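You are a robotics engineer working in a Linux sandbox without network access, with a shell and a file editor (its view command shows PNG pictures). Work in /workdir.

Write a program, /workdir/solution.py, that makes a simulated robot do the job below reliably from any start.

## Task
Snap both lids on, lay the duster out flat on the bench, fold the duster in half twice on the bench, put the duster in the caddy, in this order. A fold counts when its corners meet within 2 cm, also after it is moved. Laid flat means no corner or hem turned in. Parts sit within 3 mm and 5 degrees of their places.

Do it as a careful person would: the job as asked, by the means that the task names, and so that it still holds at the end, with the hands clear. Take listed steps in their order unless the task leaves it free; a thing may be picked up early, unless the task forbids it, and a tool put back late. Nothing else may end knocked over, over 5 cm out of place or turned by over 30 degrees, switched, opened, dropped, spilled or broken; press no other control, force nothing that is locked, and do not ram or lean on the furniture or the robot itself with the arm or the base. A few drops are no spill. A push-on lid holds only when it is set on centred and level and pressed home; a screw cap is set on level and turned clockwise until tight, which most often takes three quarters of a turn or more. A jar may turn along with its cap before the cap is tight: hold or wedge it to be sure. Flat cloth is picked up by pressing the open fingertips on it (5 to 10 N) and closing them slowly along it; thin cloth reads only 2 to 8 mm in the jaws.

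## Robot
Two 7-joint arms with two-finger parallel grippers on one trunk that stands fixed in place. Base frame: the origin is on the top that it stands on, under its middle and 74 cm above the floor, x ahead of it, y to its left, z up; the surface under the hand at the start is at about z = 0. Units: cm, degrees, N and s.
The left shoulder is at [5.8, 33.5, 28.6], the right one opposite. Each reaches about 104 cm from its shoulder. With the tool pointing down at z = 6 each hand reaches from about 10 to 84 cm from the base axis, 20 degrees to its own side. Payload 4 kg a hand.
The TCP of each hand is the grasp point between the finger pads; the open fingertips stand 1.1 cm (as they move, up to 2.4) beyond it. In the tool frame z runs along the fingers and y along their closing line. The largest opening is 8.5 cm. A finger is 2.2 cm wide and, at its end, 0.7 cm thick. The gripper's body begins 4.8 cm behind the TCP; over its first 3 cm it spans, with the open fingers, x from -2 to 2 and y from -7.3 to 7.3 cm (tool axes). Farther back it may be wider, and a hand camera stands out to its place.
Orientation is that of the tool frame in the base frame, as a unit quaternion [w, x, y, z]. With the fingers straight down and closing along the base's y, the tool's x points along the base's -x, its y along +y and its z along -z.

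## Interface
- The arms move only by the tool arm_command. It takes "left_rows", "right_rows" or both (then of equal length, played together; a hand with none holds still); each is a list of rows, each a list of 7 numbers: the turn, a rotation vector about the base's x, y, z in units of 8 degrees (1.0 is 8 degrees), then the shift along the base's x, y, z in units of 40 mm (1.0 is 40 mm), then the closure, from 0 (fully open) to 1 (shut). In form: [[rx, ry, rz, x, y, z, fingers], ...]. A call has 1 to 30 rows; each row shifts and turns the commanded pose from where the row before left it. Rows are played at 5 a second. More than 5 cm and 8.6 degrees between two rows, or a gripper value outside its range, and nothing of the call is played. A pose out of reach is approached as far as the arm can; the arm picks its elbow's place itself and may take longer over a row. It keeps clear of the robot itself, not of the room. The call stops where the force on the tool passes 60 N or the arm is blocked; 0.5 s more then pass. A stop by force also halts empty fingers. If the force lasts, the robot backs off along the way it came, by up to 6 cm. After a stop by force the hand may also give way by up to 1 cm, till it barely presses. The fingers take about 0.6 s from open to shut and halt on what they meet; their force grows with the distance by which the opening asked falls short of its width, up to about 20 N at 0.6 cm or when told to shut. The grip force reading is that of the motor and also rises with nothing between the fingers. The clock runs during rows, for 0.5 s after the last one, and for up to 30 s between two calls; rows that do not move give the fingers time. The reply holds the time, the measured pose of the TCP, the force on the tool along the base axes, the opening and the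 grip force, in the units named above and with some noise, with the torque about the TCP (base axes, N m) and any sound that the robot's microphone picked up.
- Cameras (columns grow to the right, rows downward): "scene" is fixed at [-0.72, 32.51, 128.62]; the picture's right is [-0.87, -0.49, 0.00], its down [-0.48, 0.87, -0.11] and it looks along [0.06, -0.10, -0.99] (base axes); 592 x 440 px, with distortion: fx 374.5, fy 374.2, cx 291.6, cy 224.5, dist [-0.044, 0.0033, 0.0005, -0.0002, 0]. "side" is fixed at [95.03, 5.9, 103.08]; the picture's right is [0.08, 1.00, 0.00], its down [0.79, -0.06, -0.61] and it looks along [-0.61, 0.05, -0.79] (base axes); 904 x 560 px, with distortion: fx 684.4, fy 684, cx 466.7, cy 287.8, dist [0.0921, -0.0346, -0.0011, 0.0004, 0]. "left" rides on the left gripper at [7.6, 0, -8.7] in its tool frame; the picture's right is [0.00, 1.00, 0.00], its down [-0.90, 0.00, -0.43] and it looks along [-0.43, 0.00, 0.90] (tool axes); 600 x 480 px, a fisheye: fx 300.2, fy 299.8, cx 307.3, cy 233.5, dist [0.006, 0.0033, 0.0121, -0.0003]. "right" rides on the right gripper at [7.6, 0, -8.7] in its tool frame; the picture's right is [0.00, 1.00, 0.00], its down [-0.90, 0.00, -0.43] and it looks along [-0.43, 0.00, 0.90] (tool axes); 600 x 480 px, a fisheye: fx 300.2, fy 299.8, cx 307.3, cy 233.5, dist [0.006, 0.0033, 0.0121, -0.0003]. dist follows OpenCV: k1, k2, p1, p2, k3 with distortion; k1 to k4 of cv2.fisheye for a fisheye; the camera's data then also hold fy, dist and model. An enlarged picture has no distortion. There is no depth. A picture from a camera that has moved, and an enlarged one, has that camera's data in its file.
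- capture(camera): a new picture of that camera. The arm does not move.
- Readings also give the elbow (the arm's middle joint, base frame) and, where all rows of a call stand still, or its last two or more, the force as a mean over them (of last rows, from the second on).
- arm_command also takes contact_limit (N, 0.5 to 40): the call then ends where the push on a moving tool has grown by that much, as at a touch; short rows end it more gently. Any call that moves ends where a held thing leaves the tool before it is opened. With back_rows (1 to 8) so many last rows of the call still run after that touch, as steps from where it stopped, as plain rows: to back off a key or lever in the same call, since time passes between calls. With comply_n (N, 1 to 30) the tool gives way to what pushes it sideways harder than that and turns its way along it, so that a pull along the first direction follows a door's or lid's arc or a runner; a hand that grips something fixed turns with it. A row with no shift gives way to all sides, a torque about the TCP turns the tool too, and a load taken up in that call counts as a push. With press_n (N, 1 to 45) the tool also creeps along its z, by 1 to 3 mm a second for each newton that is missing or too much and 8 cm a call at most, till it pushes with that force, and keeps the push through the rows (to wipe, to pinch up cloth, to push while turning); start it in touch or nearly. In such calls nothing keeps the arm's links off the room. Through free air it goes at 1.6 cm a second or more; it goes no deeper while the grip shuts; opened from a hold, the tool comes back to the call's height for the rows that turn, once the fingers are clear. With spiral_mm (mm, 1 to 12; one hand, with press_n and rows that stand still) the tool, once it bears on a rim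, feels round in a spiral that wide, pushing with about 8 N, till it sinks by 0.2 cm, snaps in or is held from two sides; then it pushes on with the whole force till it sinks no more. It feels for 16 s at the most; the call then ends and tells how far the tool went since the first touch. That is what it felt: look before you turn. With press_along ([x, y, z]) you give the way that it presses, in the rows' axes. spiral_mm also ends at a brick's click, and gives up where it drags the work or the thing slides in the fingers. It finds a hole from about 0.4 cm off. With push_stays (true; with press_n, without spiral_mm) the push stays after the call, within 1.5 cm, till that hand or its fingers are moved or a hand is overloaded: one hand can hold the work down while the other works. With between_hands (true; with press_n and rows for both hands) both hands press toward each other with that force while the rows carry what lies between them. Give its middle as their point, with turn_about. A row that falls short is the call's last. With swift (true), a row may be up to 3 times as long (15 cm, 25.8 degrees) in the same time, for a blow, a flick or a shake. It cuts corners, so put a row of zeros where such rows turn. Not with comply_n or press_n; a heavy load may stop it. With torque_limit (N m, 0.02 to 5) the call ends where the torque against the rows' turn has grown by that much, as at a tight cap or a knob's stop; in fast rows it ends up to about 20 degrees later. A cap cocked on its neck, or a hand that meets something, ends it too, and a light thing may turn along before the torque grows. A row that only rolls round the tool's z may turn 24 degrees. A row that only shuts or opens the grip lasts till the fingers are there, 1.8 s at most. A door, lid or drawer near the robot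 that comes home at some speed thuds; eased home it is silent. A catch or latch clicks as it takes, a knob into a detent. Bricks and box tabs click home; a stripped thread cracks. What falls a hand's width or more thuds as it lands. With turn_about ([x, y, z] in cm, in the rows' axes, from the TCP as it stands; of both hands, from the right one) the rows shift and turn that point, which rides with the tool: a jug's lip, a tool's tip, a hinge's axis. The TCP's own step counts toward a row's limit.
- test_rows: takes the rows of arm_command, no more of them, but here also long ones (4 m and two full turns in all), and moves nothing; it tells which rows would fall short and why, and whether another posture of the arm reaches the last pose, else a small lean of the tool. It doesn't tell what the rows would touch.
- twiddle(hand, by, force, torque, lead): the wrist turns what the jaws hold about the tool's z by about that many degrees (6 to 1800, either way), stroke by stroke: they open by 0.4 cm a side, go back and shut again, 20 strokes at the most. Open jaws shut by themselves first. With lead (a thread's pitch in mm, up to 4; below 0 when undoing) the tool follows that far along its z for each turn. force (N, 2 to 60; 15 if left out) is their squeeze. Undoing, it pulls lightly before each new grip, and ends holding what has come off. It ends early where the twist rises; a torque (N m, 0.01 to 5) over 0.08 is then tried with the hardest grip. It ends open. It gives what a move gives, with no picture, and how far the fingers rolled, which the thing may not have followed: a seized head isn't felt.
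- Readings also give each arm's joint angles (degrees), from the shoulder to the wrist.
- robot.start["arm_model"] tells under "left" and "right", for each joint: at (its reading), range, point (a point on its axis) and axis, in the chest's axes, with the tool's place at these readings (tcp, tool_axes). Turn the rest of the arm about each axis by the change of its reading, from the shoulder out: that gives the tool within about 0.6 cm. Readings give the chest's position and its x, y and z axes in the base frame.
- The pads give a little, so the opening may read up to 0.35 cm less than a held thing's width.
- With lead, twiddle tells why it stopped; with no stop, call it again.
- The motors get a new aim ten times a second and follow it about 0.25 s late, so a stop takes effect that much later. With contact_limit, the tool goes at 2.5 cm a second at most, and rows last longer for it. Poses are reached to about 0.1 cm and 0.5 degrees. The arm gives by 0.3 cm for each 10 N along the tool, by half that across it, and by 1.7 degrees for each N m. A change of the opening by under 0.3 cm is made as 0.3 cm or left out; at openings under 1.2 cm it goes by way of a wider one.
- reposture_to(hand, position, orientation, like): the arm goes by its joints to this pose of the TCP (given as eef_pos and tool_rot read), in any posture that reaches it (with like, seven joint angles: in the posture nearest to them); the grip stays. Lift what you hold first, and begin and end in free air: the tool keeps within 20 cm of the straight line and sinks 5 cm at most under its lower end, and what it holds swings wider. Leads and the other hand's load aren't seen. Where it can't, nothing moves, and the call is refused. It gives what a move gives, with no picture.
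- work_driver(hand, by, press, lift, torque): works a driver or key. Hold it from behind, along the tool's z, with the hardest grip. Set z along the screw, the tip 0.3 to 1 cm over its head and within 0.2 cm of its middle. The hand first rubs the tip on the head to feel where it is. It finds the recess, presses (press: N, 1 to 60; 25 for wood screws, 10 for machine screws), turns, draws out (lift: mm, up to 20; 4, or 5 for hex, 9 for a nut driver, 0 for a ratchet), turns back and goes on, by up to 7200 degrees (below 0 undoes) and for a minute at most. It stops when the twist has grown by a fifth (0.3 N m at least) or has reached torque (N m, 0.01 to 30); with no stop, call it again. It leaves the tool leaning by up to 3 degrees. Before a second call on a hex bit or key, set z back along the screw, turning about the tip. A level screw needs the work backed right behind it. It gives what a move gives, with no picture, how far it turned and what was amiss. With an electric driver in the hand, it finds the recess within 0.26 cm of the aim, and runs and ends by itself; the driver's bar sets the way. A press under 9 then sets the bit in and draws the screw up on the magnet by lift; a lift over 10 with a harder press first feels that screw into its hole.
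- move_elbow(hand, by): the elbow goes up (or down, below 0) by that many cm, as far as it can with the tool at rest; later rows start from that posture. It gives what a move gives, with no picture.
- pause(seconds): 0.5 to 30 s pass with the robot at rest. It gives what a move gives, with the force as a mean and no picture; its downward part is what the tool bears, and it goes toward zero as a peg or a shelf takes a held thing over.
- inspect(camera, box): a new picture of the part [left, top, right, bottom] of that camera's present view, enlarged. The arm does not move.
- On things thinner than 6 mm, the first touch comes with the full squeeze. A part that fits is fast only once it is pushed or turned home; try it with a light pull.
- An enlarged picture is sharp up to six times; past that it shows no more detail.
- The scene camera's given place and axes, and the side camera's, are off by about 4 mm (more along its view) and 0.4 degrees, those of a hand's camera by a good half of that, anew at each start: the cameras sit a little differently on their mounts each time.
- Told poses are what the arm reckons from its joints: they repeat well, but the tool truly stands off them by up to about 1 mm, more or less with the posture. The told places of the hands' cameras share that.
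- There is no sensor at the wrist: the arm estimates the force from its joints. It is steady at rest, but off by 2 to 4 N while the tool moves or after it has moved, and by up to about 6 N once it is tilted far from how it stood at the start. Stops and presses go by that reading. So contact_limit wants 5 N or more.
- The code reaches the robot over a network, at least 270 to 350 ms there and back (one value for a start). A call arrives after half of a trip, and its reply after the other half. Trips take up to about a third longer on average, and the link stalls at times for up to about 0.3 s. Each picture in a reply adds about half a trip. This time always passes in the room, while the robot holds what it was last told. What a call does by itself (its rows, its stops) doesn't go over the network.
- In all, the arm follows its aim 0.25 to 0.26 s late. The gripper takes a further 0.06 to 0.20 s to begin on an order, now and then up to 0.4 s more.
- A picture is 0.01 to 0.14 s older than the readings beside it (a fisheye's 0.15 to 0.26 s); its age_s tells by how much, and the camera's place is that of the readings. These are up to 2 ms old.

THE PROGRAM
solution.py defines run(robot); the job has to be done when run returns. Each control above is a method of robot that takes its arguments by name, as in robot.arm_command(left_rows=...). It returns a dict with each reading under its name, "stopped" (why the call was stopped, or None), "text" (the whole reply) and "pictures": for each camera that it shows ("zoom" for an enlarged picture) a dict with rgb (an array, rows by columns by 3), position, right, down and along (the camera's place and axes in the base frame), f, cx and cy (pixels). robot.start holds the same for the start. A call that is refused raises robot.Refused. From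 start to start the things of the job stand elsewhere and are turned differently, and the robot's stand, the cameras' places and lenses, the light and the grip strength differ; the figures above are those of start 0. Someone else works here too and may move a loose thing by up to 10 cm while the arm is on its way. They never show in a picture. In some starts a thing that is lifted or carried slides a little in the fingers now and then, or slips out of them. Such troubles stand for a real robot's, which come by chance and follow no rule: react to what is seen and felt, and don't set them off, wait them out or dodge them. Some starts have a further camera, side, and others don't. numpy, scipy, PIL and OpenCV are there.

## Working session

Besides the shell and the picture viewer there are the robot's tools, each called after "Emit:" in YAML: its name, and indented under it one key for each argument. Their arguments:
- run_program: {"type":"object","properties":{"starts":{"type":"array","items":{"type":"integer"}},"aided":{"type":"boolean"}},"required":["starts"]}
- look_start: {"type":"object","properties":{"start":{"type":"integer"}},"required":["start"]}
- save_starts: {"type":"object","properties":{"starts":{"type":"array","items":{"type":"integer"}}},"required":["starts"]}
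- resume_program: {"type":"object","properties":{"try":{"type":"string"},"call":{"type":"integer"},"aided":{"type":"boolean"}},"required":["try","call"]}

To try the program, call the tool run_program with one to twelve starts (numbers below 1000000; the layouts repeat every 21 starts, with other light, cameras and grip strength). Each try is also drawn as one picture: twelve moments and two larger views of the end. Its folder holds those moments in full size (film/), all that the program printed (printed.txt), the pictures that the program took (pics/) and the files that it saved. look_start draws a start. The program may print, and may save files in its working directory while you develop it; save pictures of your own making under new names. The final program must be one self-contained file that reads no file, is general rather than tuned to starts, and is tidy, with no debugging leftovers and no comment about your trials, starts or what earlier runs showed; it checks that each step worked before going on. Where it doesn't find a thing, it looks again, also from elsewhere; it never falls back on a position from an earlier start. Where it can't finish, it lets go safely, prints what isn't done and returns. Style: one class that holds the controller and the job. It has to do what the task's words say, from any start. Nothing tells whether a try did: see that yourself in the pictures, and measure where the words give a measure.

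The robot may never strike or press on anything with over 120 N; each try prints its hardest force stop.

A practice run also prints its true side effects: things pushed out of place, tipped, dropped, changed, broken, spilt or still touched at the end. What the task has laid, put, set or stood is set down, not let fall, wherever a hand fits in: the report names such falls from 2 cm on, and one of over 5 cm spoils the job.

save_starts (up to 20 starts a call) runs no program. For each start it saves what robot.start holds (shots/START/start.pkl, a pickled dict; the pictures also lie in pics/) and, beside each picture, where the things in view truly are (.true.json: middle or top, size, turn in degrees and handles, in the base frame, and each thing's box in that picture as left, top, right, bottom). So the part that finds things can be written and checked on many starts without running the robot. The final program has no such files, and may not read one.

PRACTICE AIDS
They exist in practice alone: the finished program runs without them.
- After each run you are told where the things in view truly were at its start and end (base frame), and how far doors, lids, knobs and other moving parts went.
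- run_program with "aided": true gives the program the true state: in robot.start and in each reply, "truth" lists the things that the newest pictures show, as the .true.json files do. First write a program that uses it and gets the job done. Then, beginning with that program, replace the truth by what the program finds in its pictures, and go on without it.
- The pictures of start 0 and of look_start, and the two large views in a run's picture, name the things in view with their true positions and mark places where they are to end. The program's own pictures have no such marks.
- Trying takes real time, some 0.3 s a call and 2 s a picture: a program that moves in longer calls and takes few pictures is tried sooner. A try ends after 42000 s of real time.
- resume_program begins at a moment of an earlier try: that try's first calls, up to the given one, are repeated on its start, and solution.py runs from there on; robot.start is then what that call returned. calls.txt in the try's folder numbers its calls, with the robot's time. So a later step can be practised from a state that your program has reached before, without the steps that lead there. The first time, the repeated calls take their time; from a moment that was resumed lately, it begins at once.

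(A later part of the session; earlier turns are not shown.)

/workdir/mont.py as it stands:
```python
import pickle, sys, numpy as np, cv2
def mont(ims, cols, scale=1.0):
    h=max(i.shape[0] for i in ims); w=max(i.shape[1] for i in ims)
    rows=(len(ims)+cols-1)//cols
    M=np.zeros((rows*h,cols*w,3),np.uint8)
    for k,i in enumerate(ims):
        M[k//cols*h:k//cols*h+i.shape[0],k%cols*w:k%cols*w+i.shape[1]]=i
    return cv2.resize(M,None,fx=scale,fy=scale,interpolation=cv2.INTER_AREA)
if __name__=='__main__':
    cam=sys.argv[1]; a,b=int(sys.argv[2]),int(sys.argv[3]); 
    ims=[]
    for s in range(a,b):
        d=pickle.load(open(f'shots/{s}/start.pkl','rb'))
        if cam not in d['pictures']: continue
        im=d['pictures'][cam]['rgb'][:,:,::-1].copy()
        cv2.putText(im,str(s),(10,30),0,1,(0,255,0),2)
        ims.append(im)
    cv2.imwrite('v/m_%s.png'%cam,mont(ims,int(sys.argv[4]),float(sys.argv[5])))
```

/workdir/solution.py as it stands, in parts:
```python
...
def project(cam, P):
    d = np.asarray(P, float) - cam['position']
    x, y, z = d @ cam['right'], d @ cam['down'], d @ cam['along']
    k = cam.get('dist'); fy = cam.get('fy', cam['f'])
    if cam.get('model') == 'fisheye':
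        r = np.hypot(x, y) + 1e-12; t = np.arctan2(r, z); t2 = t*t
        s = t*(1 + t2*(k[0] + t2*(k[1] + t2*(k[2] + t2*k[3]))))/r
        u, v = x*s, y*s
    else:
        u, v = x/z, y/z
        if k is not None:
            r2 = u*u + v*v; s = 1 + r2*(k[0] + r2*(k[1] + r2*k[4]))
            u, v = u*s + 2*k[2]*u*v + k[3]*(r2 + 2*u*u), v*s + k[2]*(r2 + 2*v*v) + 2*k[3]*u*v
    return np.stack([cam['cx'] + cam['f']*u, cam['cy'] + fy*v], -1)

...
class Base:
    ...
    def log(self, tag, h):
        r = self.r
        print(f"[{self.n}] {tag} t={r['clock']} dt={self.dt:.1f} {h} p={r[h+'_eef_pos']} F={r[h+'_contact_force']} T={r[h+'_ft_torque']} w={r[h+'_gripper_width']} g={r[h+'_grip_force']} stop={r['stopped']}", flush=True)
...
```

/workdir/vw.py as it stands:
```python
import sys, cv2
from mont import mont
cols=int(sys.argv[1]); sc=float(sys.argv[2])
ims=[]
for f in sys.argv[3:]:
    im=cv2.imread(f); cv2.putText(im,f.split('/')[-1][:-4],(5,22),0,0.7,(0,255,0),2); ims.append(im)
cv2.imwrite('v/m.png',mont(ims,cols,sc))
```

```bash
cd /workdir; mkdir -p src; cat > src/head.py <<'E'
"""Two-armed job: snap both tin lids on, spread the duster, fold it twice and put it in the caddy.

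Units are cm, degrees and N; places are in the robot's base frame.
"""
import cv2
import numpy as np
from scipy import ndimage, optimize
from scipy.spatial.transform import Rotation

HANDS = ('left', 'right')
TOOL_DOWN = Rotation.from_matrix(np.diag([-1.0, 1.0, -1.0]))
UPPER_ARM, FOREARM, HAND_LENGTH = 42.1, 31.4, 30.95
FULL_OPENING = 8.53
CAMERA_OFFSET = 7.6


class Stuck(Exception):
    """A step of the job could not be finished."""


def unit(vector):
    return np.asarray(vector, float) / max(np.linalg.norm(vector), 1e-9)


def heading(degrees):
    return np.array([np.cos(np.radians(degrees)), np.sin(np.radians(degrees))])


def bearing(vector):
    return np.degrees(np.arctan2(vector[1], vector[0]))


def wrap(degrees, period=360.0):
    return (degrees + period / 2) % period - period / 2


def left_of(vector):
    return np.array([-vector[1], vector[0]])


def distance(a, b):
    return float(np.linalg.norm(np.subtract(a, b)))


def tip_depth(opening):
    """How far the fingertips stand beyond the TCP at this opening."""
    return np.sqrt(5.715 ** 2 - (opening / 2 - 0.6) ** 2) - 3.305


def tool_rotation(yaw, lean):
    """Fingers down, turned by yaw; lean (degrees, a level vector) tips the wrist that way."""
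    tip = Rotation.from_rotvec([-lean[1], lean[0], 0.0], degrees=True)
    return tip * Rotation.from_euler('z', yaw, degrees=True) * TOOL_DOWN


def project(picture, points):
    """Pixels at which points of the base frame show in a picture."""
    offset = np.asarray(points, float) - picture['position']
    x, y, z = offset @ picture['right'], offset @ picture['down'], offset @ picture['along']
    k = picture.get('dist')
    if picture.get('model') == 'fisheye':
        radius = np.hypot(x, y) + 1e-12
        angle = np.arctan2(radius, z)
        scale = angle * np.polyval([k[3], k[2], k[1], k[0], 1.0], angle ** 2) / radius
        u, v = x * scale, y * scale
    else:
        u, v = x / np.maximum(z, 1e-3), y / np.maximum(z, 1e-3)
        if k is not None:
            r2 = np.minimum(u * u + v * v, 2.0)
            scale = np.polyval([k[4], k[1], k[0], 1.0], r2)
            u, v = (u * scale + 2 * k[2] * u * v + k[3] * (r2 + 2 * u * u),
                    v * scale + k[2] * (r2 + 2 * v * v) + 2 * k[3] * u * v)
    return np.stack([picture['cx'] + picture['f'] * u, picture['cy'] + picture.get('fy', picture['f']) * v], -1)


def sample(picture, points):
    """Colours of a picture at a grid of points, and which of the points it shows."""
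    pixels = project(picture, points).astype(np.float32)
    rows, columns = picture['rgb'].shape[:2]
    shown = (pixels[..., 0] > 1) & (pixels[..., 0] < columns - 2) & (pixels[..., 1] > 1) & (pixels[..., 1] < rows - 2)
    colours = cv2.remap(picture['rgb'].astype(np.float32), pixels[..., 0], pixels[..., 1], cv2.INTER_LINEAR)
    return colours, shown


def yellowness(colours):
    logs = np.log(colours + 4.0)
    return 2 * logs[..., 1] - logs[..., 0] - logs[..., 2]


def top_view(picture, low, high, height, step):
    """The picture redrawn from above on the level plane at this height; rows run along x."""
    x, y = np.meshgrid(np.arange(low[0], high[0], step), np.arange(low[1], high[1], step), indexing='ij')
    return sample(picture, np.stack([x, y, np.full_like(x, height)], -1))

E
cat > src/motion.py <<'E'

class Job:
    """The controller of both arms, and the job that it does with them.

    A hand's aim is [x, y, z, yaw, lean_x, lean_y, opening]. Yaw is kept unwrapped so that the
    wrist never turns through its stop.
    """

    def __init__(self, robot):
        self.robot = robot
        self.reading = robot.start
        self.shoulder, self.aim = {}, {}
        chest = np.array(robot.start['chest position'])
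        for hand, sense in zip(HANDS, (-1, 1)):
            joints = robot.start['arm_model'][hand]['point']
            self.shoulder[hand] = chest + [joints[0][0], joints[0][1], joints[1][2]]
            roll = sense * robot.start[hand + '_joint angles'][6]
            yaw = self.azimuth(hand, self.position(hand)) + roll - 180
            opening = self.opening(hand)
            self.aim[hand] = np.array([0, 0, 0, yaw, 0, 0, 0.0 if opening < 1.5 else min(opening, FULL_OPENING)])
            self.resync(hand)
        self.setup()

    # ------------------------------------------------------------------ readings

    def position(self, hand):
        return np.array(self.reading[hand + '_eef_pos'], float)

    def opening(self, hand):
        return self.reading[hand + '_gripper_width']

    def force(self, hand):
        return np.array(self.reading[hand + '_contact_force'], float)

    def azimuth(self, hand, point):
        return bearing(np.asarray(point[:2]) - self.shoulder[hand][:2])

    def resync(self, hand):
        """Take the measured pose as the hand's aim."""
        w, x, y, z = self.reading[hand + '_tool_rot']
        rotation = Rotation.from_quat([x, y, z, w])
        up = -rotation.apply([0, 0, 1])
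        lean = unit(up[:2]) * np.degrees(np.arccos(np.clip(up[2], -1, 1)))
        yaw = (tool_rotation(0, lean).inv() * rotation).as_rotvec(degrees=True)[2]
        aim = self.aim[hand]
        aim[:6] = [*self.position(hand), aim[3] + wrap(-yaw - aim[3]), *lean]

    # ------------------------------------------------------------------ reach

    def in_reach(self, hand, point, lean, margin=0.0):
        """Whether the elbow and the wrist's bend stay within their ranges at this pose."""
        tilt = np.radians(np.linalg.norm(lean))
        up = np.array([*(unit(lean) * np.sin(tilt)), np.cos(tilt)])
        wrist = np.asarray(point, float) + HAND_LENGTH * up - self.shoulder[hand]
        span = np.linalg.norm(wrist)
        if not 24.9 + margin < span < 72.6 - margin or np.linalg.norm(wrist[:2]) < 14:
            return False
        bend = np.arccos((span ** 2 + FOREARM ** 2 - UPPER_ARM ** 2) / (2 * span * FOREARM))
        rise = np.arcsin(wrist[2] / span) - bend
        forearm = np.array([*(unit(wrist[:2]) * np.cos(rise)), np.sin(rise)])
        return np.degrees(np.arccos(-forearm @ up)) < 113 - margin

    def lean_for(self, hand, point, wish=(0.0, 0.0)):
        """The lean nearest to the wished one with which the hand reaches a point, or None."""
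        outward = heading(self.azimuth(hand, point))
        for amount in np.arange(0, 46, 1.0):
            for sign in (1, -1):
                lean = np.asarray(wish) + sign * amount * outward
                if self.in_reach(hand, point, lean):
                    return lean
        return None

    def pose(self, hand, xy, z, yaw=None, opening=None, lean=(0.0, 0.0)):
        """An aim at this place, leaning only as far as reach demands."""
        aim = self.aim[hand]
        point = [xy[0], xy[1], z]
        reachable = self.lean_for(hand, point, lean)
        return np.array([*point, aim[3] if yaw is None else yaw, *(lean if reachable is None else reachable),
                         aim[6] if opening is None else opening])

    def yaw_for(self, hand, xy, yaw, period=360.0, prefer=-180.0):
        """The turn equal to yaw (within the period) that is nearest a chosen point of the wrist's range."""
        middle = self.azimuth(hand, xy) + prefer
        return middle + wrap(yaw - middle, period)

    # ------------------------------------------------------------------ motion

    def play(self, paths, **options):
        """Play lists of aims, one a row, for one or both hands. True if nothing stopped them."""
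        length = len(next(iter(paths.values())))
        self.heard = ''
        for first in range(0, length, 30):
            rows = {}
            for hand, path in paths.items():
                rows[hand + '_rows'] = []
                for goal in path[first:first + 30]:
                    aim = self.aim[hand]
                    turn = tool_rotation(goal[3], goal[4:6]) * tool_rotation(aim[3], aim[4:6]).inv()
                    closure = np.clip(1 - goal[6] / FULL_OPENING, 0, 1)
                    row = [*(turn.as_rotvec(degrees=True) / 8), *((goal[:3] - aim[:3]) / 4), closure]
                    rows[hand + '_rows'].append([float(value) for value in row])
                    self.aim[hand] = np.array(goal, float)
            self.reading = self.robot.arm_command(**rows, **options)
            self.heard += ' '.join(line for line in self.reading['text'].splitlines() if line.startswith('heard'))
            self.trace(paths, options)  #DEV
            for hand in paths:
                if self.reading['stopped'] or distance(self.aim[hand][:3], self.position(hand)) > 0.8:
                    self.resync(hand)
            if self.reading['stopped']:
                return False
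        return True

    def move(self, *legs, step=4.5, **options):
        """Go through waypoints; each leg gives hands their next aim, and may give its own step."""
        hands = [hand for hand in HANDS if any(hand in leg for leg in legs)]
        paths = {hand: [self.aim[hand]] for hand in hands}
        for leg in legs:
            count = leg.get('rows', 1)
            for hand in hands:
                change = leg.get(hand, paths[hand][-1]) - paths[hand][-1]
                turn = abs(change[3]) + np.linalg.norm(change[4:6])
                count = max(count, np.linalg.norm(change[:3]) / leg.get('step', step), turn / 8.2)
            for hand in hands:
                last = paths[hand][-1]
                paths[hand] += list(np.linspace(last, leg.get(hand, last), int(np.ceil(count - 1e-6)) + 1)[1:])
        return self.play({hand: path[1:] for hand, path in paths.items()}, **options)

    def shifted(self, hand, x=0.0, y=0.0, z=0.0, opening=None):
        aim = self.aim[hand] + [x, y, z, 0, 0, 0, 0]
        if opening is not None:
            aim[6] = opening
        return aim

    def picture(self, camera):
        reply = self.robot.capture(camera=camera)
        self.truth = reply.get('truth', self.truth)  #DEV
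        return reply['pictures'][camera]

    def enlarged(self, camera, view, points):
        """An enlarged picture of the part of a camera's view that holds these points."""
        pixels = project(view, points)
        rows, columns = view['rgb'].shape[:2]
        low, high = np.maximum(pixels.min(0), 0), np.minimum(pixels.max(0), [columns - 1, rows - 1])
        reply = self.robot.inspect(camera=camera, box=[int(value) for value in (*low, *high)])
        self.truth = reply.get('truth', self.truth)  #DEV
        return reply['pictures']['zoom']

E
cat > src/dev.py <<'E'
    truth = None
    verbose = True
    t0 = None
    def trace(self, paths, options):
        import time
        r = self.reading
        if r.get('truth'): self.truth = r['truth']
        now = time.time(); self.t0 = self.t0 or now
        if not self.verbose and not r['stopped'] and not self.heard: return
        s = f"  . t={r['clock']} ({now-self.t0:.0f}s)"
        for h in paths:
            s += f" {h[0].upper()} {np.round(self.position(h),1).tolist()} y{self.aim[h][3]:.0f} F{np.round(self.force(h)).astype(int).tolist()} w{self.opening(h)} g{r[h+'_grip_force']}"
        if options: s += ' ' + str(options)
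        ex = [l for l in r['text'].split('\n') if not l.startswith(('left_', 'right_', 'chest', 'clock', 'right joints', 'left joints'))]
        print(s, ' | '.join(ex)[:170], flush=True)
    def things(self, name):
        return [t for t in (self.truth or self.robot.start.get('truth') or []) if t['name'] == name]
    def du(self, tag=''):
        t = self.things('duster')
        if not t: return None
        t = t[0]
        print('DUSTER', tag, 'own', t['own_corners'], 'open', t['lies_open'], 'top', t['top_z'], flush=True)
        return np.array(t['own_corners'])
    nsave = 0
    def dump(self, pic, tag, marks=(), low=(12, -15), high=(60, 55)):
        import pickle
        self.nsave += 1
        t = self.things('duster')
        col, _ = top_view(pic, low, high, 0.2, 0.1)
        im = np.ascontiguousarray(col.clip(0, 255).astype(np.uint8)[:, :, ::-1])
        px = lambda p: (int((p[1]-low[1])*10), int((p[0]-low[0])*10))
        if t:
            for k, c in enumerate(t[0]['own_corners']):
                cv2.circle(im, px(c), 4, (255, 0, 0), 1); cv2.putText(im, f'{k}', px(np.add(c, 0.5)), 0, 0.6, (255, 0, 0), 2)
        for m in marks: cv2.circle(im, px(m), 6, (0, 0, 255), 2)
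        cv2.imwrite(f'v{self.nsave:02d}_{tag}.png', im)
        pickle.dump(dict(pic=pic, truth=t), open(f'v{self.nsave:02d}_{tag}.pkl', 'wb'))

E
cat > src/x1.py <<'E'
    def setup(self): pass
    def look(self, tag, xy=(38, 18)):
        self.move({'left': self.pose('left', xy, 36, self.yaw_for('left', xy, 180), 8.53), 'right': self.pose('right', (38, -22), 25)})
        p = self.picture('left'); self.dump(p, tag); return self.du(tag)
    def pinch(self, spots, opening=4.0, depth=0.25, rows=8):
        over = {h: self.pose(h, xy, 12, self.yaw_for(h, xy, yaw, 180), opening) for h, (xy, yaw) in spots.items()}
        low = {h: self.pose(h, spots[h][0], tip_depth(opening) + 0.8, over[h][3], opening) for h in spots}
        down = {h: self.pose(h, spots[h][0], tip_depth(opening) + 0.1 - depth, over[h][3], opening) for h in spots}
        self.move(over, {**low, 'step': 3}, {**down, 'rows': 3})
        self.move({**{h: self.shifted(h, z=tip_depth(1.4) - tip_depth(opening), opening=1.4) for h in spots}, 'rows': rows},
                  {h: self.shifted(h, z=tip_depth(1.4) - tip_depth(opening), opening=0) for h in spots})
    def let_go(self, hands):
        self.move({h: self.shifted(h, opening=4.0) for h in hands})
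        self.move({h: self.shifted(h, z=12) for h in hands})
    def work(self):
        c = self.look('start', (32, 8))
        t = self.things('duster')[0]; mid = np.array(t['centre'][:2])
        k = 1
        inward = unit(mid - c[k, :2]); p = c[k, :2] + 2.2*inward
        self.pinch({'left': (p, bearing(inward))})
        y0 = self.aim['left'][3]
        self.move({'left': self.pose('left', p, 20)}, {'left': self.pose('left', (39, 8), 44)})
        self.picture('side'); self.du('hang')
        yaw = self.yaw_for('left', (39, 25), y0 - bearing(inward) - 90)
        self.move({'left': self.pose('left', (39, 4), 42, yaw)}, {'left': self.pose('left', (39, 42), 5, yaw)}, {'left': self.pose('left', (39, 46), 3.2, yaw)})
        self.let_go(['left'])
        c = self.look('kite')
        # diagonal corner and a side point
        A = c[3, :2]; axis = unit(c[1, :2] - A)
        from numpy import array
        p = self.picture('left')
        col, _ = top_view(p, (12, -15), (60, 55), 0.5, 0.2)
        m = ndimage.binary_opening(yellowness(col) > 0.3, iterations=2)
        lab, n = ndimage.label(m); m = lab == np.argmax(np.bincount(lab.ravel())[1:]) + 1
        pts = np.argwhere(m)*0.2 + (12, -15)
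        r = np.linalg.norm(pts - A, axis=1); lat = (pts - A) @ left_of(axis)
        sel = (r > 20) & (r < 29); j = np.argmax(np.abs(lat)*sel); P = pts[j]; inP = -np.sign(lat[j])*left_of(axis)
        print('P', P, 'lat', lat[j], 'r', r[j])
        self.pinch({'right': (A + 2.2*axis, bearing(axis)), 'left': (P + 1.3*inP, bearing(inP))})
        R, L = self.aim['right'][:2].copy(), self.aim['left'][:2].copy()
        span = distance(R, L); turn = wrap(90 - bearing(L - R)); body = np.sign(inP[0])
        yaws = {h: self.aim[h][3] + turn for h in HANDS}
        def both(x, z, span): return {h: self.pose(h, (x, 21 + s*span/2), z, yaws[h]) for h, s in (('left', 1), ('right', -1))}
        self.move({h: self.shifted(h, z=12) for h in HANDS}, both(39, 32, span - 1))
        self.picture('side'); self.du('hang2')
        self.move(both(39, 32, span + 8), step=0.4, contact_limit=5)
        span = distance(self.position('left'), self.position('right')) - 0.7; print('span', span)
        self.picture('side'); self.du('taut')
        self.move(both(39 + body*13, 29, span), both(39 - body*10, 6, span), both(39 - body*13, 3.2, span))
        self.let_go(HANDS)
        self.look('tri')

def run(robot):
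    Job(robot).work()
E
cat > mk.sh <<'E'
#!/bin/bash
cd /workdir/src; cat head.py motion.py dev.py "$@" > ../solution.py; python3 -m py_compile ../solution.py; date
E
./mk.sh x1.py
```

```text
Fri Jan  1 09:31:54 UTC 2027
```

Emit:
run_program:
  starts: [0,4,18]
  aided: true

```text
start 0: the program ran to its end; ended at 61 s after 23 calls; force stops 0; side effects: none; picture: runs/006_start0/film.png
truly, at the start (base frame, cm): pot lid middle [20.3, -20.7, 3.0], turned 28.0 degrees; pot lid middle [39.1, -10.8, 3.0], turned 28.0 degrees; duster middle [29.8, 3.9, 2.4], its own corners [[34.2, 11.5, 0.1], [39.7, 2.2, 0.1], [26.8, 6.6, 5.6], [25.2, 14.1, 0.1]], 20% lying open; bench top [16.5, 35.0, 0.0], turned -90.0 degrees; caddy top [36.5, -28.7, 0.6], turned -152.0 degrees; yellow plug middle [35.8, 75.5, 2.1], turned 90.0 degrees; yellow lead middle [45.3, 79.3, 1.7]; caddy middle [34.8, -25.5, 2.3], turned 28.0 degrees; yellow plug middle [35.8, 83.0, 2.1], turned 90.0 degrees; red plug middle [35.8, 87.5, 2.1], turned 90.0 degrees; red lead middle [45.3, 91.2, 1.7]; red plug middle [35.8, 95.0, 2.1], turned 90.0 degrees
truly, at the end (base frame, cm): pot lid middle [20.3, -20.7, 3.0], turned 28.0 degrees; pot lid middle [39.1, -10.8, 3.0], turned 28.0 degrees; duster middle [35.7, 25.2, 0.7], its own corners [[31.9, 25.8, 0.1], [49.1, 28.2, 0.1], [53.0, 17.1, 0.1], [23.7, 10.6, 0.1]], 58% lying open; bench top [16.5, 35.0, 0.0], turned -90.0 degrees; caddy top [36.5, -28.7, 0.6], turned -152.0 degrees; caddy middle [34.8, -25.5, 2.3], turned 28.0 degrees
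3 (0s) L [32.0, 7.9, 35.9] y-180 F[1, 0, 0] w8.53 g0.1 R [38.0, -22.0, 24.9] y0 F[-1, 3, 0] w8.53 g0.0 
DUSTER start own [[34.2, 11.5, 0.1], [39.7, 2.2, 0.1], [26.8, 6.6, 5.6], [25.2, 14.1, 0.1]] open 0.2 top 7.6
  . t=9.0 (7s) L [37.6, 2.5, 2.4] y-190 F[0, 0, 9] w4.07 g1.5 
  . t=12.5 (31s) L [37.7, 2.6, 2.6] y-190 F[1, 0, 8] w0.29 g20.2 
  . t=15.4 (48s) L [39.1, 7.9, 43.9] y-190 F[1, -2, -2] w0.29 g20.2 
DUSTER hang own [[34.3, 9.1, 17.7], [40.9, 7.6, 41.4], [37.1, 6.3, 17.9], [31.8, 14.7, 6.8]] open 0.15 top 44.5
  . t=22.7 (86s) L [39.0, 45.8, 3.3] y-90 F[0, -1, -2] w0.29 g20.0 
  . t=25.1 (94s) L [39.0, 45.9, 3.2] y-90 F[0, -1, -2] w3.96 g0.1 
  . t=26.5 (95s) L [39.0, 45.9, 15.2] y-90 F[2, 0, -1] w3.96 g0.0 
  . t=29.7 (97s) L [38.0, 17.8, 36.0] y-180 F[0, 0, 0] w8.53 g0.1 R [38.0, -21.9, 24.9] y0 F[-1, 3, 0] w8.53 g0.1 
DUSTER kite own [[39.8, 23.5, 0.8], [38.6, 48.0, 0.1], [43.9, 32.4, 0.1], [40.8, 7.4, 0.1]] open 0.45 top 6.3
P [30.  24.4] lat 9.864346247025196 r 20.140506448448612
  . t=35.6 (113s) L [31.4, 24.2, 2.6] y-177 F[-2, -4, 14] w3.2 g2.9 R [40.7, 9.7, 2.4] y-87 F[-2, -2, 4] w4.0 g0.4 
  . t=44.5 (189s) L [31.4, 24.2, 2.7] y-177 F[0, -3, 14] w1.01 g18.8 R [40.7, 9.8, 2.5] y-87 F[-4, 0, 6] w0.43 g3.0 
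  . t=47.2 (203s) L [39.0, 29.2, 32.0] y-209 F[0, 0, -2] w0.32 g5.6 R [38.9, 12.7, 32.0] y-119 F[0, 0, 1] w0.25 g19.7 
DUSTER hang2 own [[42.9, 25.5, 25.7], [38.8, 25.8, 5.8], [39.5, 18.5, 4.1], [38.1, 11.0, 28.6]] open 0.14 top 31.3
  . t=49.5 (215s) L [39.0, 30.2, 32.0] y-209 F[1, -3, -2] w0.32 g5.9 R [38.9, 11.6, 32.0] y-119 F[0, 2, -1] w0.25 g19.7 {'contact_limit': 5} stopped in row 5 (left hand): the force on the tool changed by as much as was asked; the commanded pose now lies on the row's line, as far along as the tool got
span 17.850649584313754
DUSTER taut own [[43.4, 26.4, 25.6], [39.9, 27.4, 5.5], [40.7, 18.6, 4.2], [38.1, 10.0, 28.6]] open 0.15 top 31.4
  . t=53.5 (233s) L [25.9, 30.0, 3.2] y-209 F[2, -1, 1] w0.32 g5.3 R [26.1, 12.0, 3.1] y-119 F[-2, 2, -1] w0.25 g19.8 
  . t=54.9 (239s) L [25.9, 30.0, 3.1] y-209 F[2, 0, 0] w4.0 g0.0 R [26.0, 12.0, 3.1] y-119 F[-1, 1, 0] w4.03 g0.1 
  . t=56.6 (242s) L [25.9, 29.9, 15.2] y-209 F[1, 0, 0] w4.03 g0.1 R [26.0, 12.0, 15.1] y-119 F[-1, 0, -3] w4.03 g0.1 
  . t=59.9 (245s) L [37.9, 18.0, 35.9] y-180 F[1, -1, -1] w8.53 g0.0 R [38.0, -22.0, 24.8] y-119 F[-1, -1, -1] w4.03 g0.0 
DUSTER tri own [[31.9, 25.8, 0.1], [49.1, 28.2, 0.1], [53.0, 17.1, 0.1], [23.7, 10.6, 0.1]] open 0.58 top 3.2

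start 4: the program ran to its end; ended at 65 s after 24 calls; force stops 0; side effects: none; picture: runs/006_start4/film.png
truly, at the start (base frame, cm): pot lid middle [38.3, -11.5, 3.0], turned -72.0 degrees; pot lid middle [44.8, -31.7, 3.0], turned -72.0 degrees; duster middle [32.8, 6.6, 1.9], its own corners [[38.2, 8.0, 0.7], [41.5, 0.3, 0.4], [32.2, 10.9, 4.3], [24.5, 13.1, 0.4]], 21% lying open; bench top [16.5, 35.0, 0.0], turned -90.0 degrees; caddy top [27.7, -26.1, 0.6], turned 108.0 degrees; yellow plug middle [35.8, 75.5, 2.1], turned 90.0 degrees; yellow lead middle [45.3, 79.3, 1.7]; caddy middle [31.1, -25.0, 2.3], turned -72.0 degrees; yellow plug middle [35.8, 83.0, 2.1], turned 90.0 degrees; red plug middle [35.8, 87.5, 2.1], turned 90.0 degrees; red lead middle [45.3, 91.2, 1.7]
truly, at the end (base frame, cm): pot lid middle [38.3, -11.5, 3.0], turned -72.0 degrees; pot lid middle [44.8, -31.7, 3.0], turned -72.0 degrees; duster middle [37.7, 31.3, 1.0], its own corners [[26.0, 32.6, 2.1], [50.0, 32.7, 0.1], [55.5, 32.2, 0.1], [33.0, 28.0, 0.1]], 35% lying open; bench top [16.5, 35.0, 0.0], turned -90.0 degrees; caddy top [27.7, -26.1, 0.6], turned 108.0 degrees; caddy middle [31.1, -25.0, 2.3], turned -72.0 degrees
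[0, -2, 0] w8.53 g0.1 
DUSTER start own [[38.2, 8.0, 0.7], [41.5, 0.3, 0.4], [32.2, 10.9, 4.3], [24.5, 13.1, 0.4]] open 0.21 top 4.8
  . t=8.9 (9s) L [39.8, 1.6, 2.4] y-216 F[-1, 1, 9] w4.07 g1.7 
  . t=12.2 (28s) L [39.9, 1.7, 2.6] y-216 F[1, 2, 8] w0.24 g36.3 
  . t=15.2 (48s) L [39.0, 8.1, 43.9] y-216 F[1, 0, 0] w0.24 g35.9 
DUSTER hang own [[38.7, 5.9, 20.3], [41.3, 6.7, 41.7], [35.8, 6.3, 17.7], [34.8, 13.2, 6.3]] open 0.14 top 44.3
  . t=23.1 (95s) L [39.1, 46.1, 3.3] y-90 F[-1, -1, 0] w0.24 g35.5 
  . t=25.2 (107s) L [39.0, 46.1, 3.2] y-90 F[-1, -1, 1] w4.05 g0.1 
  . t=26.7 (112s) L [39.0, 46.2, 15.3] y-90 F[0, 0, -2] w4.05 g0.1 
  . t=29.7 (114s) L [37.9, 18.1, 36.0] y-180 F[-1, 0, -1] w8.53 g0.0 R [38.0, -22.0, 25.1] y0 F[0, -2, 0] w8.53 g0.0 
DUSTER kite own [[33.7, 22.0, 1.5], [39.1, 48.8, 0.1], [42.4, 23.2, 2.7], [45.0, 7.7, 0.3]] open 0.46 top 4.2
P [31. 22.] lat 11.825972827235756 r 20.012246250733575
  . t=34.8 (127s) L [32.2, 22.3, 2.4] y-172 F[-2, 1, 14] w4.05 g1.8 R [44.8, 9.9, 2.4] y-82 F[-1, -3, 5] w4.0 g0.5 
  . t=39.0 (155s) L [32.5, 22.1, 2.7] y-172 F[2, -2, 11] w0.69 g26.3 R [44.6, 10.1, 2.6] y-82 F[-4, 1, 6] w0.15 g35.6 
  . t=40.5 (167s) L [32.3, 22.3, 12.3] y-217 F[0, 0, -2] w0.41 g35.9 R [44.8, 9.9, 12.5] y-127 F[1, -1, -1] w0.0 g29.3 stopped in row 3 (right hand): the held thing left the tool; the commanded pose is now the measured one
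DUSTER hang2 own [[33.7, 22.5, 11.2], [37.9, 43.4, 0.1], [42.4, 22.6, 0.8], [34.7, 12.2, 0.1]] open 0.32 top 12.7
  . t=47.8 (217s) L [35.6, 28.0, 22.2] y-194 F[0, 0, -1] w0.41 g35.7 R [41.8, 9.0, 22.4] y-104 F[0, -1, 0] w0.0 g29.0 {'contact_limit': 5} 
  . t=54.7 (256s) L [38.9, 33.8, 32.1] y-217 F[-1, -2, -2] w0.41 g35.9 R [38.8, 8.0, 32.3] y-127 F[-1, -1, 0] w0.0 g28.6 {'contact_limit': 5} 
span 25.050796104198408
DUSTER taut own [[40.0, 32.9, 30.9], [39.9, 32.1, 5.3], [41.4, 30.5, 3.2], [34.7, 29.7, 17.1]] open 0.12 top 32.4
  . t=58.5 (278s) L [25.8, 33.5, 3.3] y-217 F[0, 0, 2] w0.41 g35.6 R [25.7, 8.2, 3.4] y-127 F[-1, -1, 0] w0.0 g28.8 
  . t=59.9 (284s) L [25.8, 33.5, 3.3] y-217 F[0, 0, 1] w4.0 g0.1 R [25.7, 8.2, 3.4] y-127 F[-1, -1, 0] w4.0 g0.0 
  . t=61.5 (287s) L [25.8, 33.6, 15.3] y-217 F[1, 0, -1] w4.0 g0.0 R [25.7, 8.3, 15.5] y-127 F[-2, -1, 0] w4.0 g0.0 
  . t=64.7 (289s) L [37.8, 18.0, 36.0] y-180 F[0, 1, -1] w8.53 g0.1 R [37.7, -22.1, 25.3] y-127 F[0, -1, 0] w4.0 g0.2 
DUSTER tri own [[26.0, 32.6, 2.1], [50.0, 32.7, 0.1], [55.5, 32.2, 0.1], [33.0, 28.0, 0.1]] open 0.35 top 4.1

start 18: the program ran to its end; ended at 64 s after 23 calls; force stops 0; side effects: none; picture: runs/006_start18/film.png
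truly, at the start (base frame, cm): pot lid middle [17.8, -24.4, 3.0], turned 1.0 degrees; pot lid middle [39.0, -24.0, 3.0], turned 1.0 degrees; duster middle [33.7, 0.2, 2.0], its own corners [[38.1, 6.0, 0.1], [44.3, -0.3, 0.2], [26.0, 0.9, 0.2], [25.2, 6.3, 0.1]], 21% lying open; bench top [16.5, 30.0, 0.0], turned -90.0 degrees; caddy top [28.7, -38.8, 0.6], turned -179.0 degrees; yellow plug middle [35.8, 70.5, 2.1], turned 90.0 degrees; yellow lead middle [45.3, 74.3, 1.7]; caddy middle [28.6, -35.2, 2.3], turned 1.0 degrees
truly, at the end (base frame, cm): pot lid middle [17.8, -24.4, 3.0], turned 1.0 degrees; pot lid middle [39.0, -24.0, 3.0], turned 1.0 degrees; duster middle [39.8, 32.6, 1.0], its own corners [[30.2, 29.4, 1.7], [53.0, 38.8, 0.4], [47.7, 25.1, 0.1], [42.6, 33.8, 0.1]], 39% lying open; bench top [16.5, 30.0, 0.0], turned -90.0 degrees; caddy top [28.7, -38.8, 0.6], turned -179.0 degrees; caddy middle [28.6, -35.2, 2.3], turned 1.0 degrees
  . t=5.1 (0s) L [32.0, 7.8, 35.9] y-180 F[2, -1, 0] w8.51 g0.0 R [37.9, -22.0, 25.1] y0 F[2, 1, -1] w8.51 g0.1 
DUSTER start own [[38.1, 6.0, 0.1], [44.3, -0.3, 0.2], [26.0, 0.9, 0.2], [25.2, 6.3, 0.1]] open 0.21 top 6.0
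  . t=9.1 (8s) L [42.1, -0.3, 2.3] y-183 F[2, -1, 9] w4.03 g1.5 
  . t=13.8 (32s) L [42.2, -0.3, 2.5] y-183 F[1, -1, 7] w0.2 g43.5 
  . t=16.6 (49s) L [39.0, 8.0, 43.9] y-183 F[0, -2, 0] w0.2 g44.0 
DUSTER hang own [[37.5, 5.9, 17.1], [41.1, 7.0, 42.0], [37.2, 7.6, 17.5], [29.8, 10.6, 5.8]] open 0.16 top 44.4
  . t=23.8 (89s) L [39.1, 46.0, 3.2] y-90 F[2, -2, 0] w0.2 g43.7 
  . t=26.0 (97s) L [39.0, 46.0, 3.1] y-90 F[2, -2, 0] w4.0 g0.1 
  . t=27.4 (98s) L [39.0, 46.0, 15.2] y-90 F[2, -1, -1] w4.0 g0.1 
  . t=30.4 (101s) L [38.0, 17.9, 36.0] y-180 F[3, 0, 0] w8.48 g0.0 R [37.9, -22.0, 25.1] y0 F[2, 1, -1] w8.51 g0.1 
DUSTER kite own [[37.4, 23.4, 0.7], [39.3, 48.5, 0.1], [43.6, 20.4, 0.1], [46.3, 7.6, 0.1]] open 0.45 top 4.5
P [30.8 20.4] lat 13.118543338012268 r 20.101989951246118
  . t=35.4 (112s) L [32.2, 20.6, 2.4] y-170 F[3, -1, 12] w4.03 g2.0 R [45.8, 9.9, 2.4] y-80 F[0, 0, 6] w4.0 g0.9 
  . t=44.8 (169s) L [32.4, 20.5, 2.5] y-170 F[3, -3, 10] w0.45 g5.4 R [45.9, 9.9, 2.5] y-80 F[-1, 0, 3] w0.0 g34.9 
  . t=47.9 (189s) L [39.1, 29.3, 31.9] y-222 F[1, -1, 0] w0.45 g4.4 R [38.9, 12.7, 32.1] y-132 F[0, -1, 2] w0.0 g34.7 
DUSTER hang2 own [[41.0, 25.7, 26.9], [41.6, 30.6, 1.8], [37.3, 24.2, 0.1], [38.0, 30.3, 13.6]] open 0.1 top 31.2
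  . t=51.8 (211s) L [39.1, 33.8, 31.8] y-222 F[2, -1, 1] w0.45 g4.6 R [38.9, 8.2, 32.0] y-132 F[1, 0, 1] w0.0 g34.8 {'contact_limit': 5} 
span 24.95164712060417
DUSTER taut own [[41.1, 30.2, 26.8], [41.9, 35.3, 1.7], [37.6, 27.4, 0.1], [38.0, 34.9, 13.5]] open 0.11 top 31.1
  . t=56.3 (234s) L [26.1, 33.5, 3.0] y-222 F[0, 0, 1] w0.45 g4.7 R [25.8, 8.5, 3.2] y-132 F[1, 0, 0] w0.0 g35.2 
  . t=58.5 (242s) L [26.0, 33.5, 3.0] y-222 F[0, 0, 1] w4.03 g0.0 R [25.8, 8.5, 3.2] y-132 F[1, 0, 0] w4.0 g0.1 
  . t=60.1 (245s) L [26.0, 33.5, 15.0] y-222 F[1, -3, -1] w4.03 g0.0 R [25.8, 8.5, 15.2] y-132 F[0, 0, 0] w4.0 g0.0 
  . t=63.2 (247s) L [38.0, 18.1, 35.8] y-180 F[2, -2, 1] w8.51 g0.2 R [37.9, -22.0, 25.0] y-132 F[2, 1, -2] w4.0 g0.1 
DUSTER tri own [[30.2, 29.4, 1.7], [53.0, 38.8, 0.4], [47.7, 25.1, 0.1], [42.6, 33.8, 0.1]] open 0.39 top 4.2
```

```bash
cd /workdir; d=$(ls -d runs/* | tail -3 | head -1); echo $d; cut -c1-260 $d/printed.txt; ls $d; for d in $(ls -d runs/* | tail -2); do tail -2 $d/printed.txt | cut -c1-200; done
```

```text
runs/006_start0
  . t=5.3 (0s) L [32.0, 7.9, 35.9] y-180 F[1, 0, 0] w8.53 g0.1 R [38.0, -22.0, 24.9] y0 F[-1, 3, 0] w8.53 g0.0 
DUSTER start own [[34.2, 11.5, 0.1], [39.7, 2.2, 0.1], [26.8, 6.6, 5.6], [25.2, 14.1, 0.1]] open 0.2 top 7.6
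  . t=9.0 (7s) L [37.6, 2.5, 2.4] y-190 F[0, 0, 9] w4.07 g1.5 
  . t=12.5 (31s) L [37.7, 2.6, 2.6] y-190 F[1, 0, 8] w0.29 g20.2 
  . t=15.4 (48s) L [39.1, 7.9, 43.9] y-190 F[1, -2, -2] w0.29 g20.2 
DUSTER hang own [[34.3, 9.1, 17.7], [40.9, 7.6, 41.4], [37.1, 6.3, 17.9], [31.8, 14.7, 6.8]] open 0.15 top 44.5
  . t=22.7 (86s) L [39.0, 45.8, 3.3] y-90 F[0, -1, -2] w0.29 g20.0 
  . t=25.1 (94s) L [39.0, 45.9, 3.2] y-90 F[0, -1, -2] w3.96 g0.1 
  . t=26.5 (95s) L [39.0, 45.9, 15.2] y-90 F[2, 0, -1] w3.96 g0.0 
  . t=29.7 (97s) L [38.0, 17.8, 36.0] y-180 F[0, 0, 0] w8.53 g0.1 R [38.0, -21.9, 24.9] y0 F[-1, 3, 0] w8.53 g0.1 
DUSTER kite own [[39.8, 23.5, 0.8], [38.6, 48.0, 0.1], [43.9, 32.4, 0.1], [40.8, 7.4, 0.1]] open 0.45 top 6.3
P [30.  24.4] lat 9.864346247025196 r 20.140506448448612
  . t=35.6 (113s) L [31.4, 24.2, 2.6] y-177 F[-2, -4, 14] w3.2 g2.9 R [40.7, 9.7, 2.4] y-87 F[-2, -2, 4] w4.0 g0.4 
  . t=44.5 (189s) L [31.4, 24.2, 2.7] y-177 F[0, -3, 14] w1.01 g18.8 R [40.7, 9.8, 2.5] y-87 F[-4, 0, 6] w0.43 g3.0 
  . t=47.2 (203s) L [39.0, 29.2, 32.0] y-209 F[0, 0, -2] w0.32 g5.6 R [38.9, 12.7, 32.0] y-119 F[0, 0, 1] w0.25 g19.7 
DUSTER hang2 own [[42.9, 25.5, 25.7], [38.8, 25.8, 5.8], [39.5, 18.5, 4.1], [38.1, 11.0, 28.6]] open 0.14 top 31.3
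  . t=49.5 (215s) L [39.0, 30.2, 32.0] y-209 F[1, -3, -2] w0.32 g5.9 R [38.9, 11.6, 32.0] y-119 F[0, 2, -1] w0.25 g19.7 {'contact_limit': 5} stopped in row 5 (left hand): the force on the tool changed by as much as was asked; the commanded pose now lies on the
span 17.850649584313754
DUSTER taut own [[43.4, 26.4, 25.6], [39.9, 27.4, 5.5], [40.7, 18.6, 4.2], [38.1, 10.0, 28.6]] open 0.15 top 31.4
  . t=53.5 (233s) L [25.9, 30.0, 3.2] y-209 F[2, -1, 1] w0.32 g5.3 R [26.1, 12.0, 3.1] y-119 F[-2, 2, -1] w0.25 g19.8 
  . t=54.9 (239s) L [25.9, 30.0, 3.1] y-209 F[2, 0, 0] w4.0 g0.0 R [26.0, 12.0, 3.1] y-119 F[-1, 1, 0] w4.03 g0.1 
  . t=56.6 (242s) L [25.9, 29.9, 15.2] y-209 F[1, 0, 0] w4.03 g0.1 R [26.0, 12.0, 15.1] y-119 F[-1, 0, -3] w4.03 g0.1 
  . t=59.9 (245s) L [37.9, 18.0, 35.9] y-180 F[1, -1, -1] w8.53 g0.0 R [38.0, -22.0, 24.8] y-119 F[-1, -1, -1] w4.03 g0.0 
DUSTER tri own [[31.9, 25.8, 0.1], [49.1, 28.2, 0.1], [53.0, 17.1, 0.1], [23.7, 10.6, 0.1]] open 0.58 top 3.2
calls.txt
film
film.png
pics
printed.txt
solution.py
v01_start.pkl
v01_start.png
v02_kite.pkl
v02_kite.png
v03_tri.pkl
v03_tri.png
  . t=63.2 (247s) L [38.0, 18.1, 35.8] y-180 F[2, -2, 1] w8.51 g0.2 R [37.9, -22.0, 25.0] y-132 F[2, 1, -2] w4.0 g0.1 
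DUSTER tri own [[30.2, 29.4, 1.7], [53.0, 38.8, 0.4], [47.7, 25.1, 0.1], [42.6, 33.8, 0.1]] open 0.39 top 4.2
  . t=64.7 (289s) L [37.8, 18.0, 36.0] y-180 F[0, 1, -1] w8.53 g0.1 R [37.7, -22.1, 25.3] y-127 F[0, -1, 0] w4.0 g0.2 
DUSTER tri own [[26.0, 32.6, 2.1], [50.0, 32.7, 0.1], [55.5, 32.2, 0.1], [33.0, 28.0, 0.1]] open 0.35 top 4.1
```

```bash
cd /workdir; python3 vw.py 3 0.9 runs/006_start{0,4,18}/v0*.png
```

```text
(no output)
```

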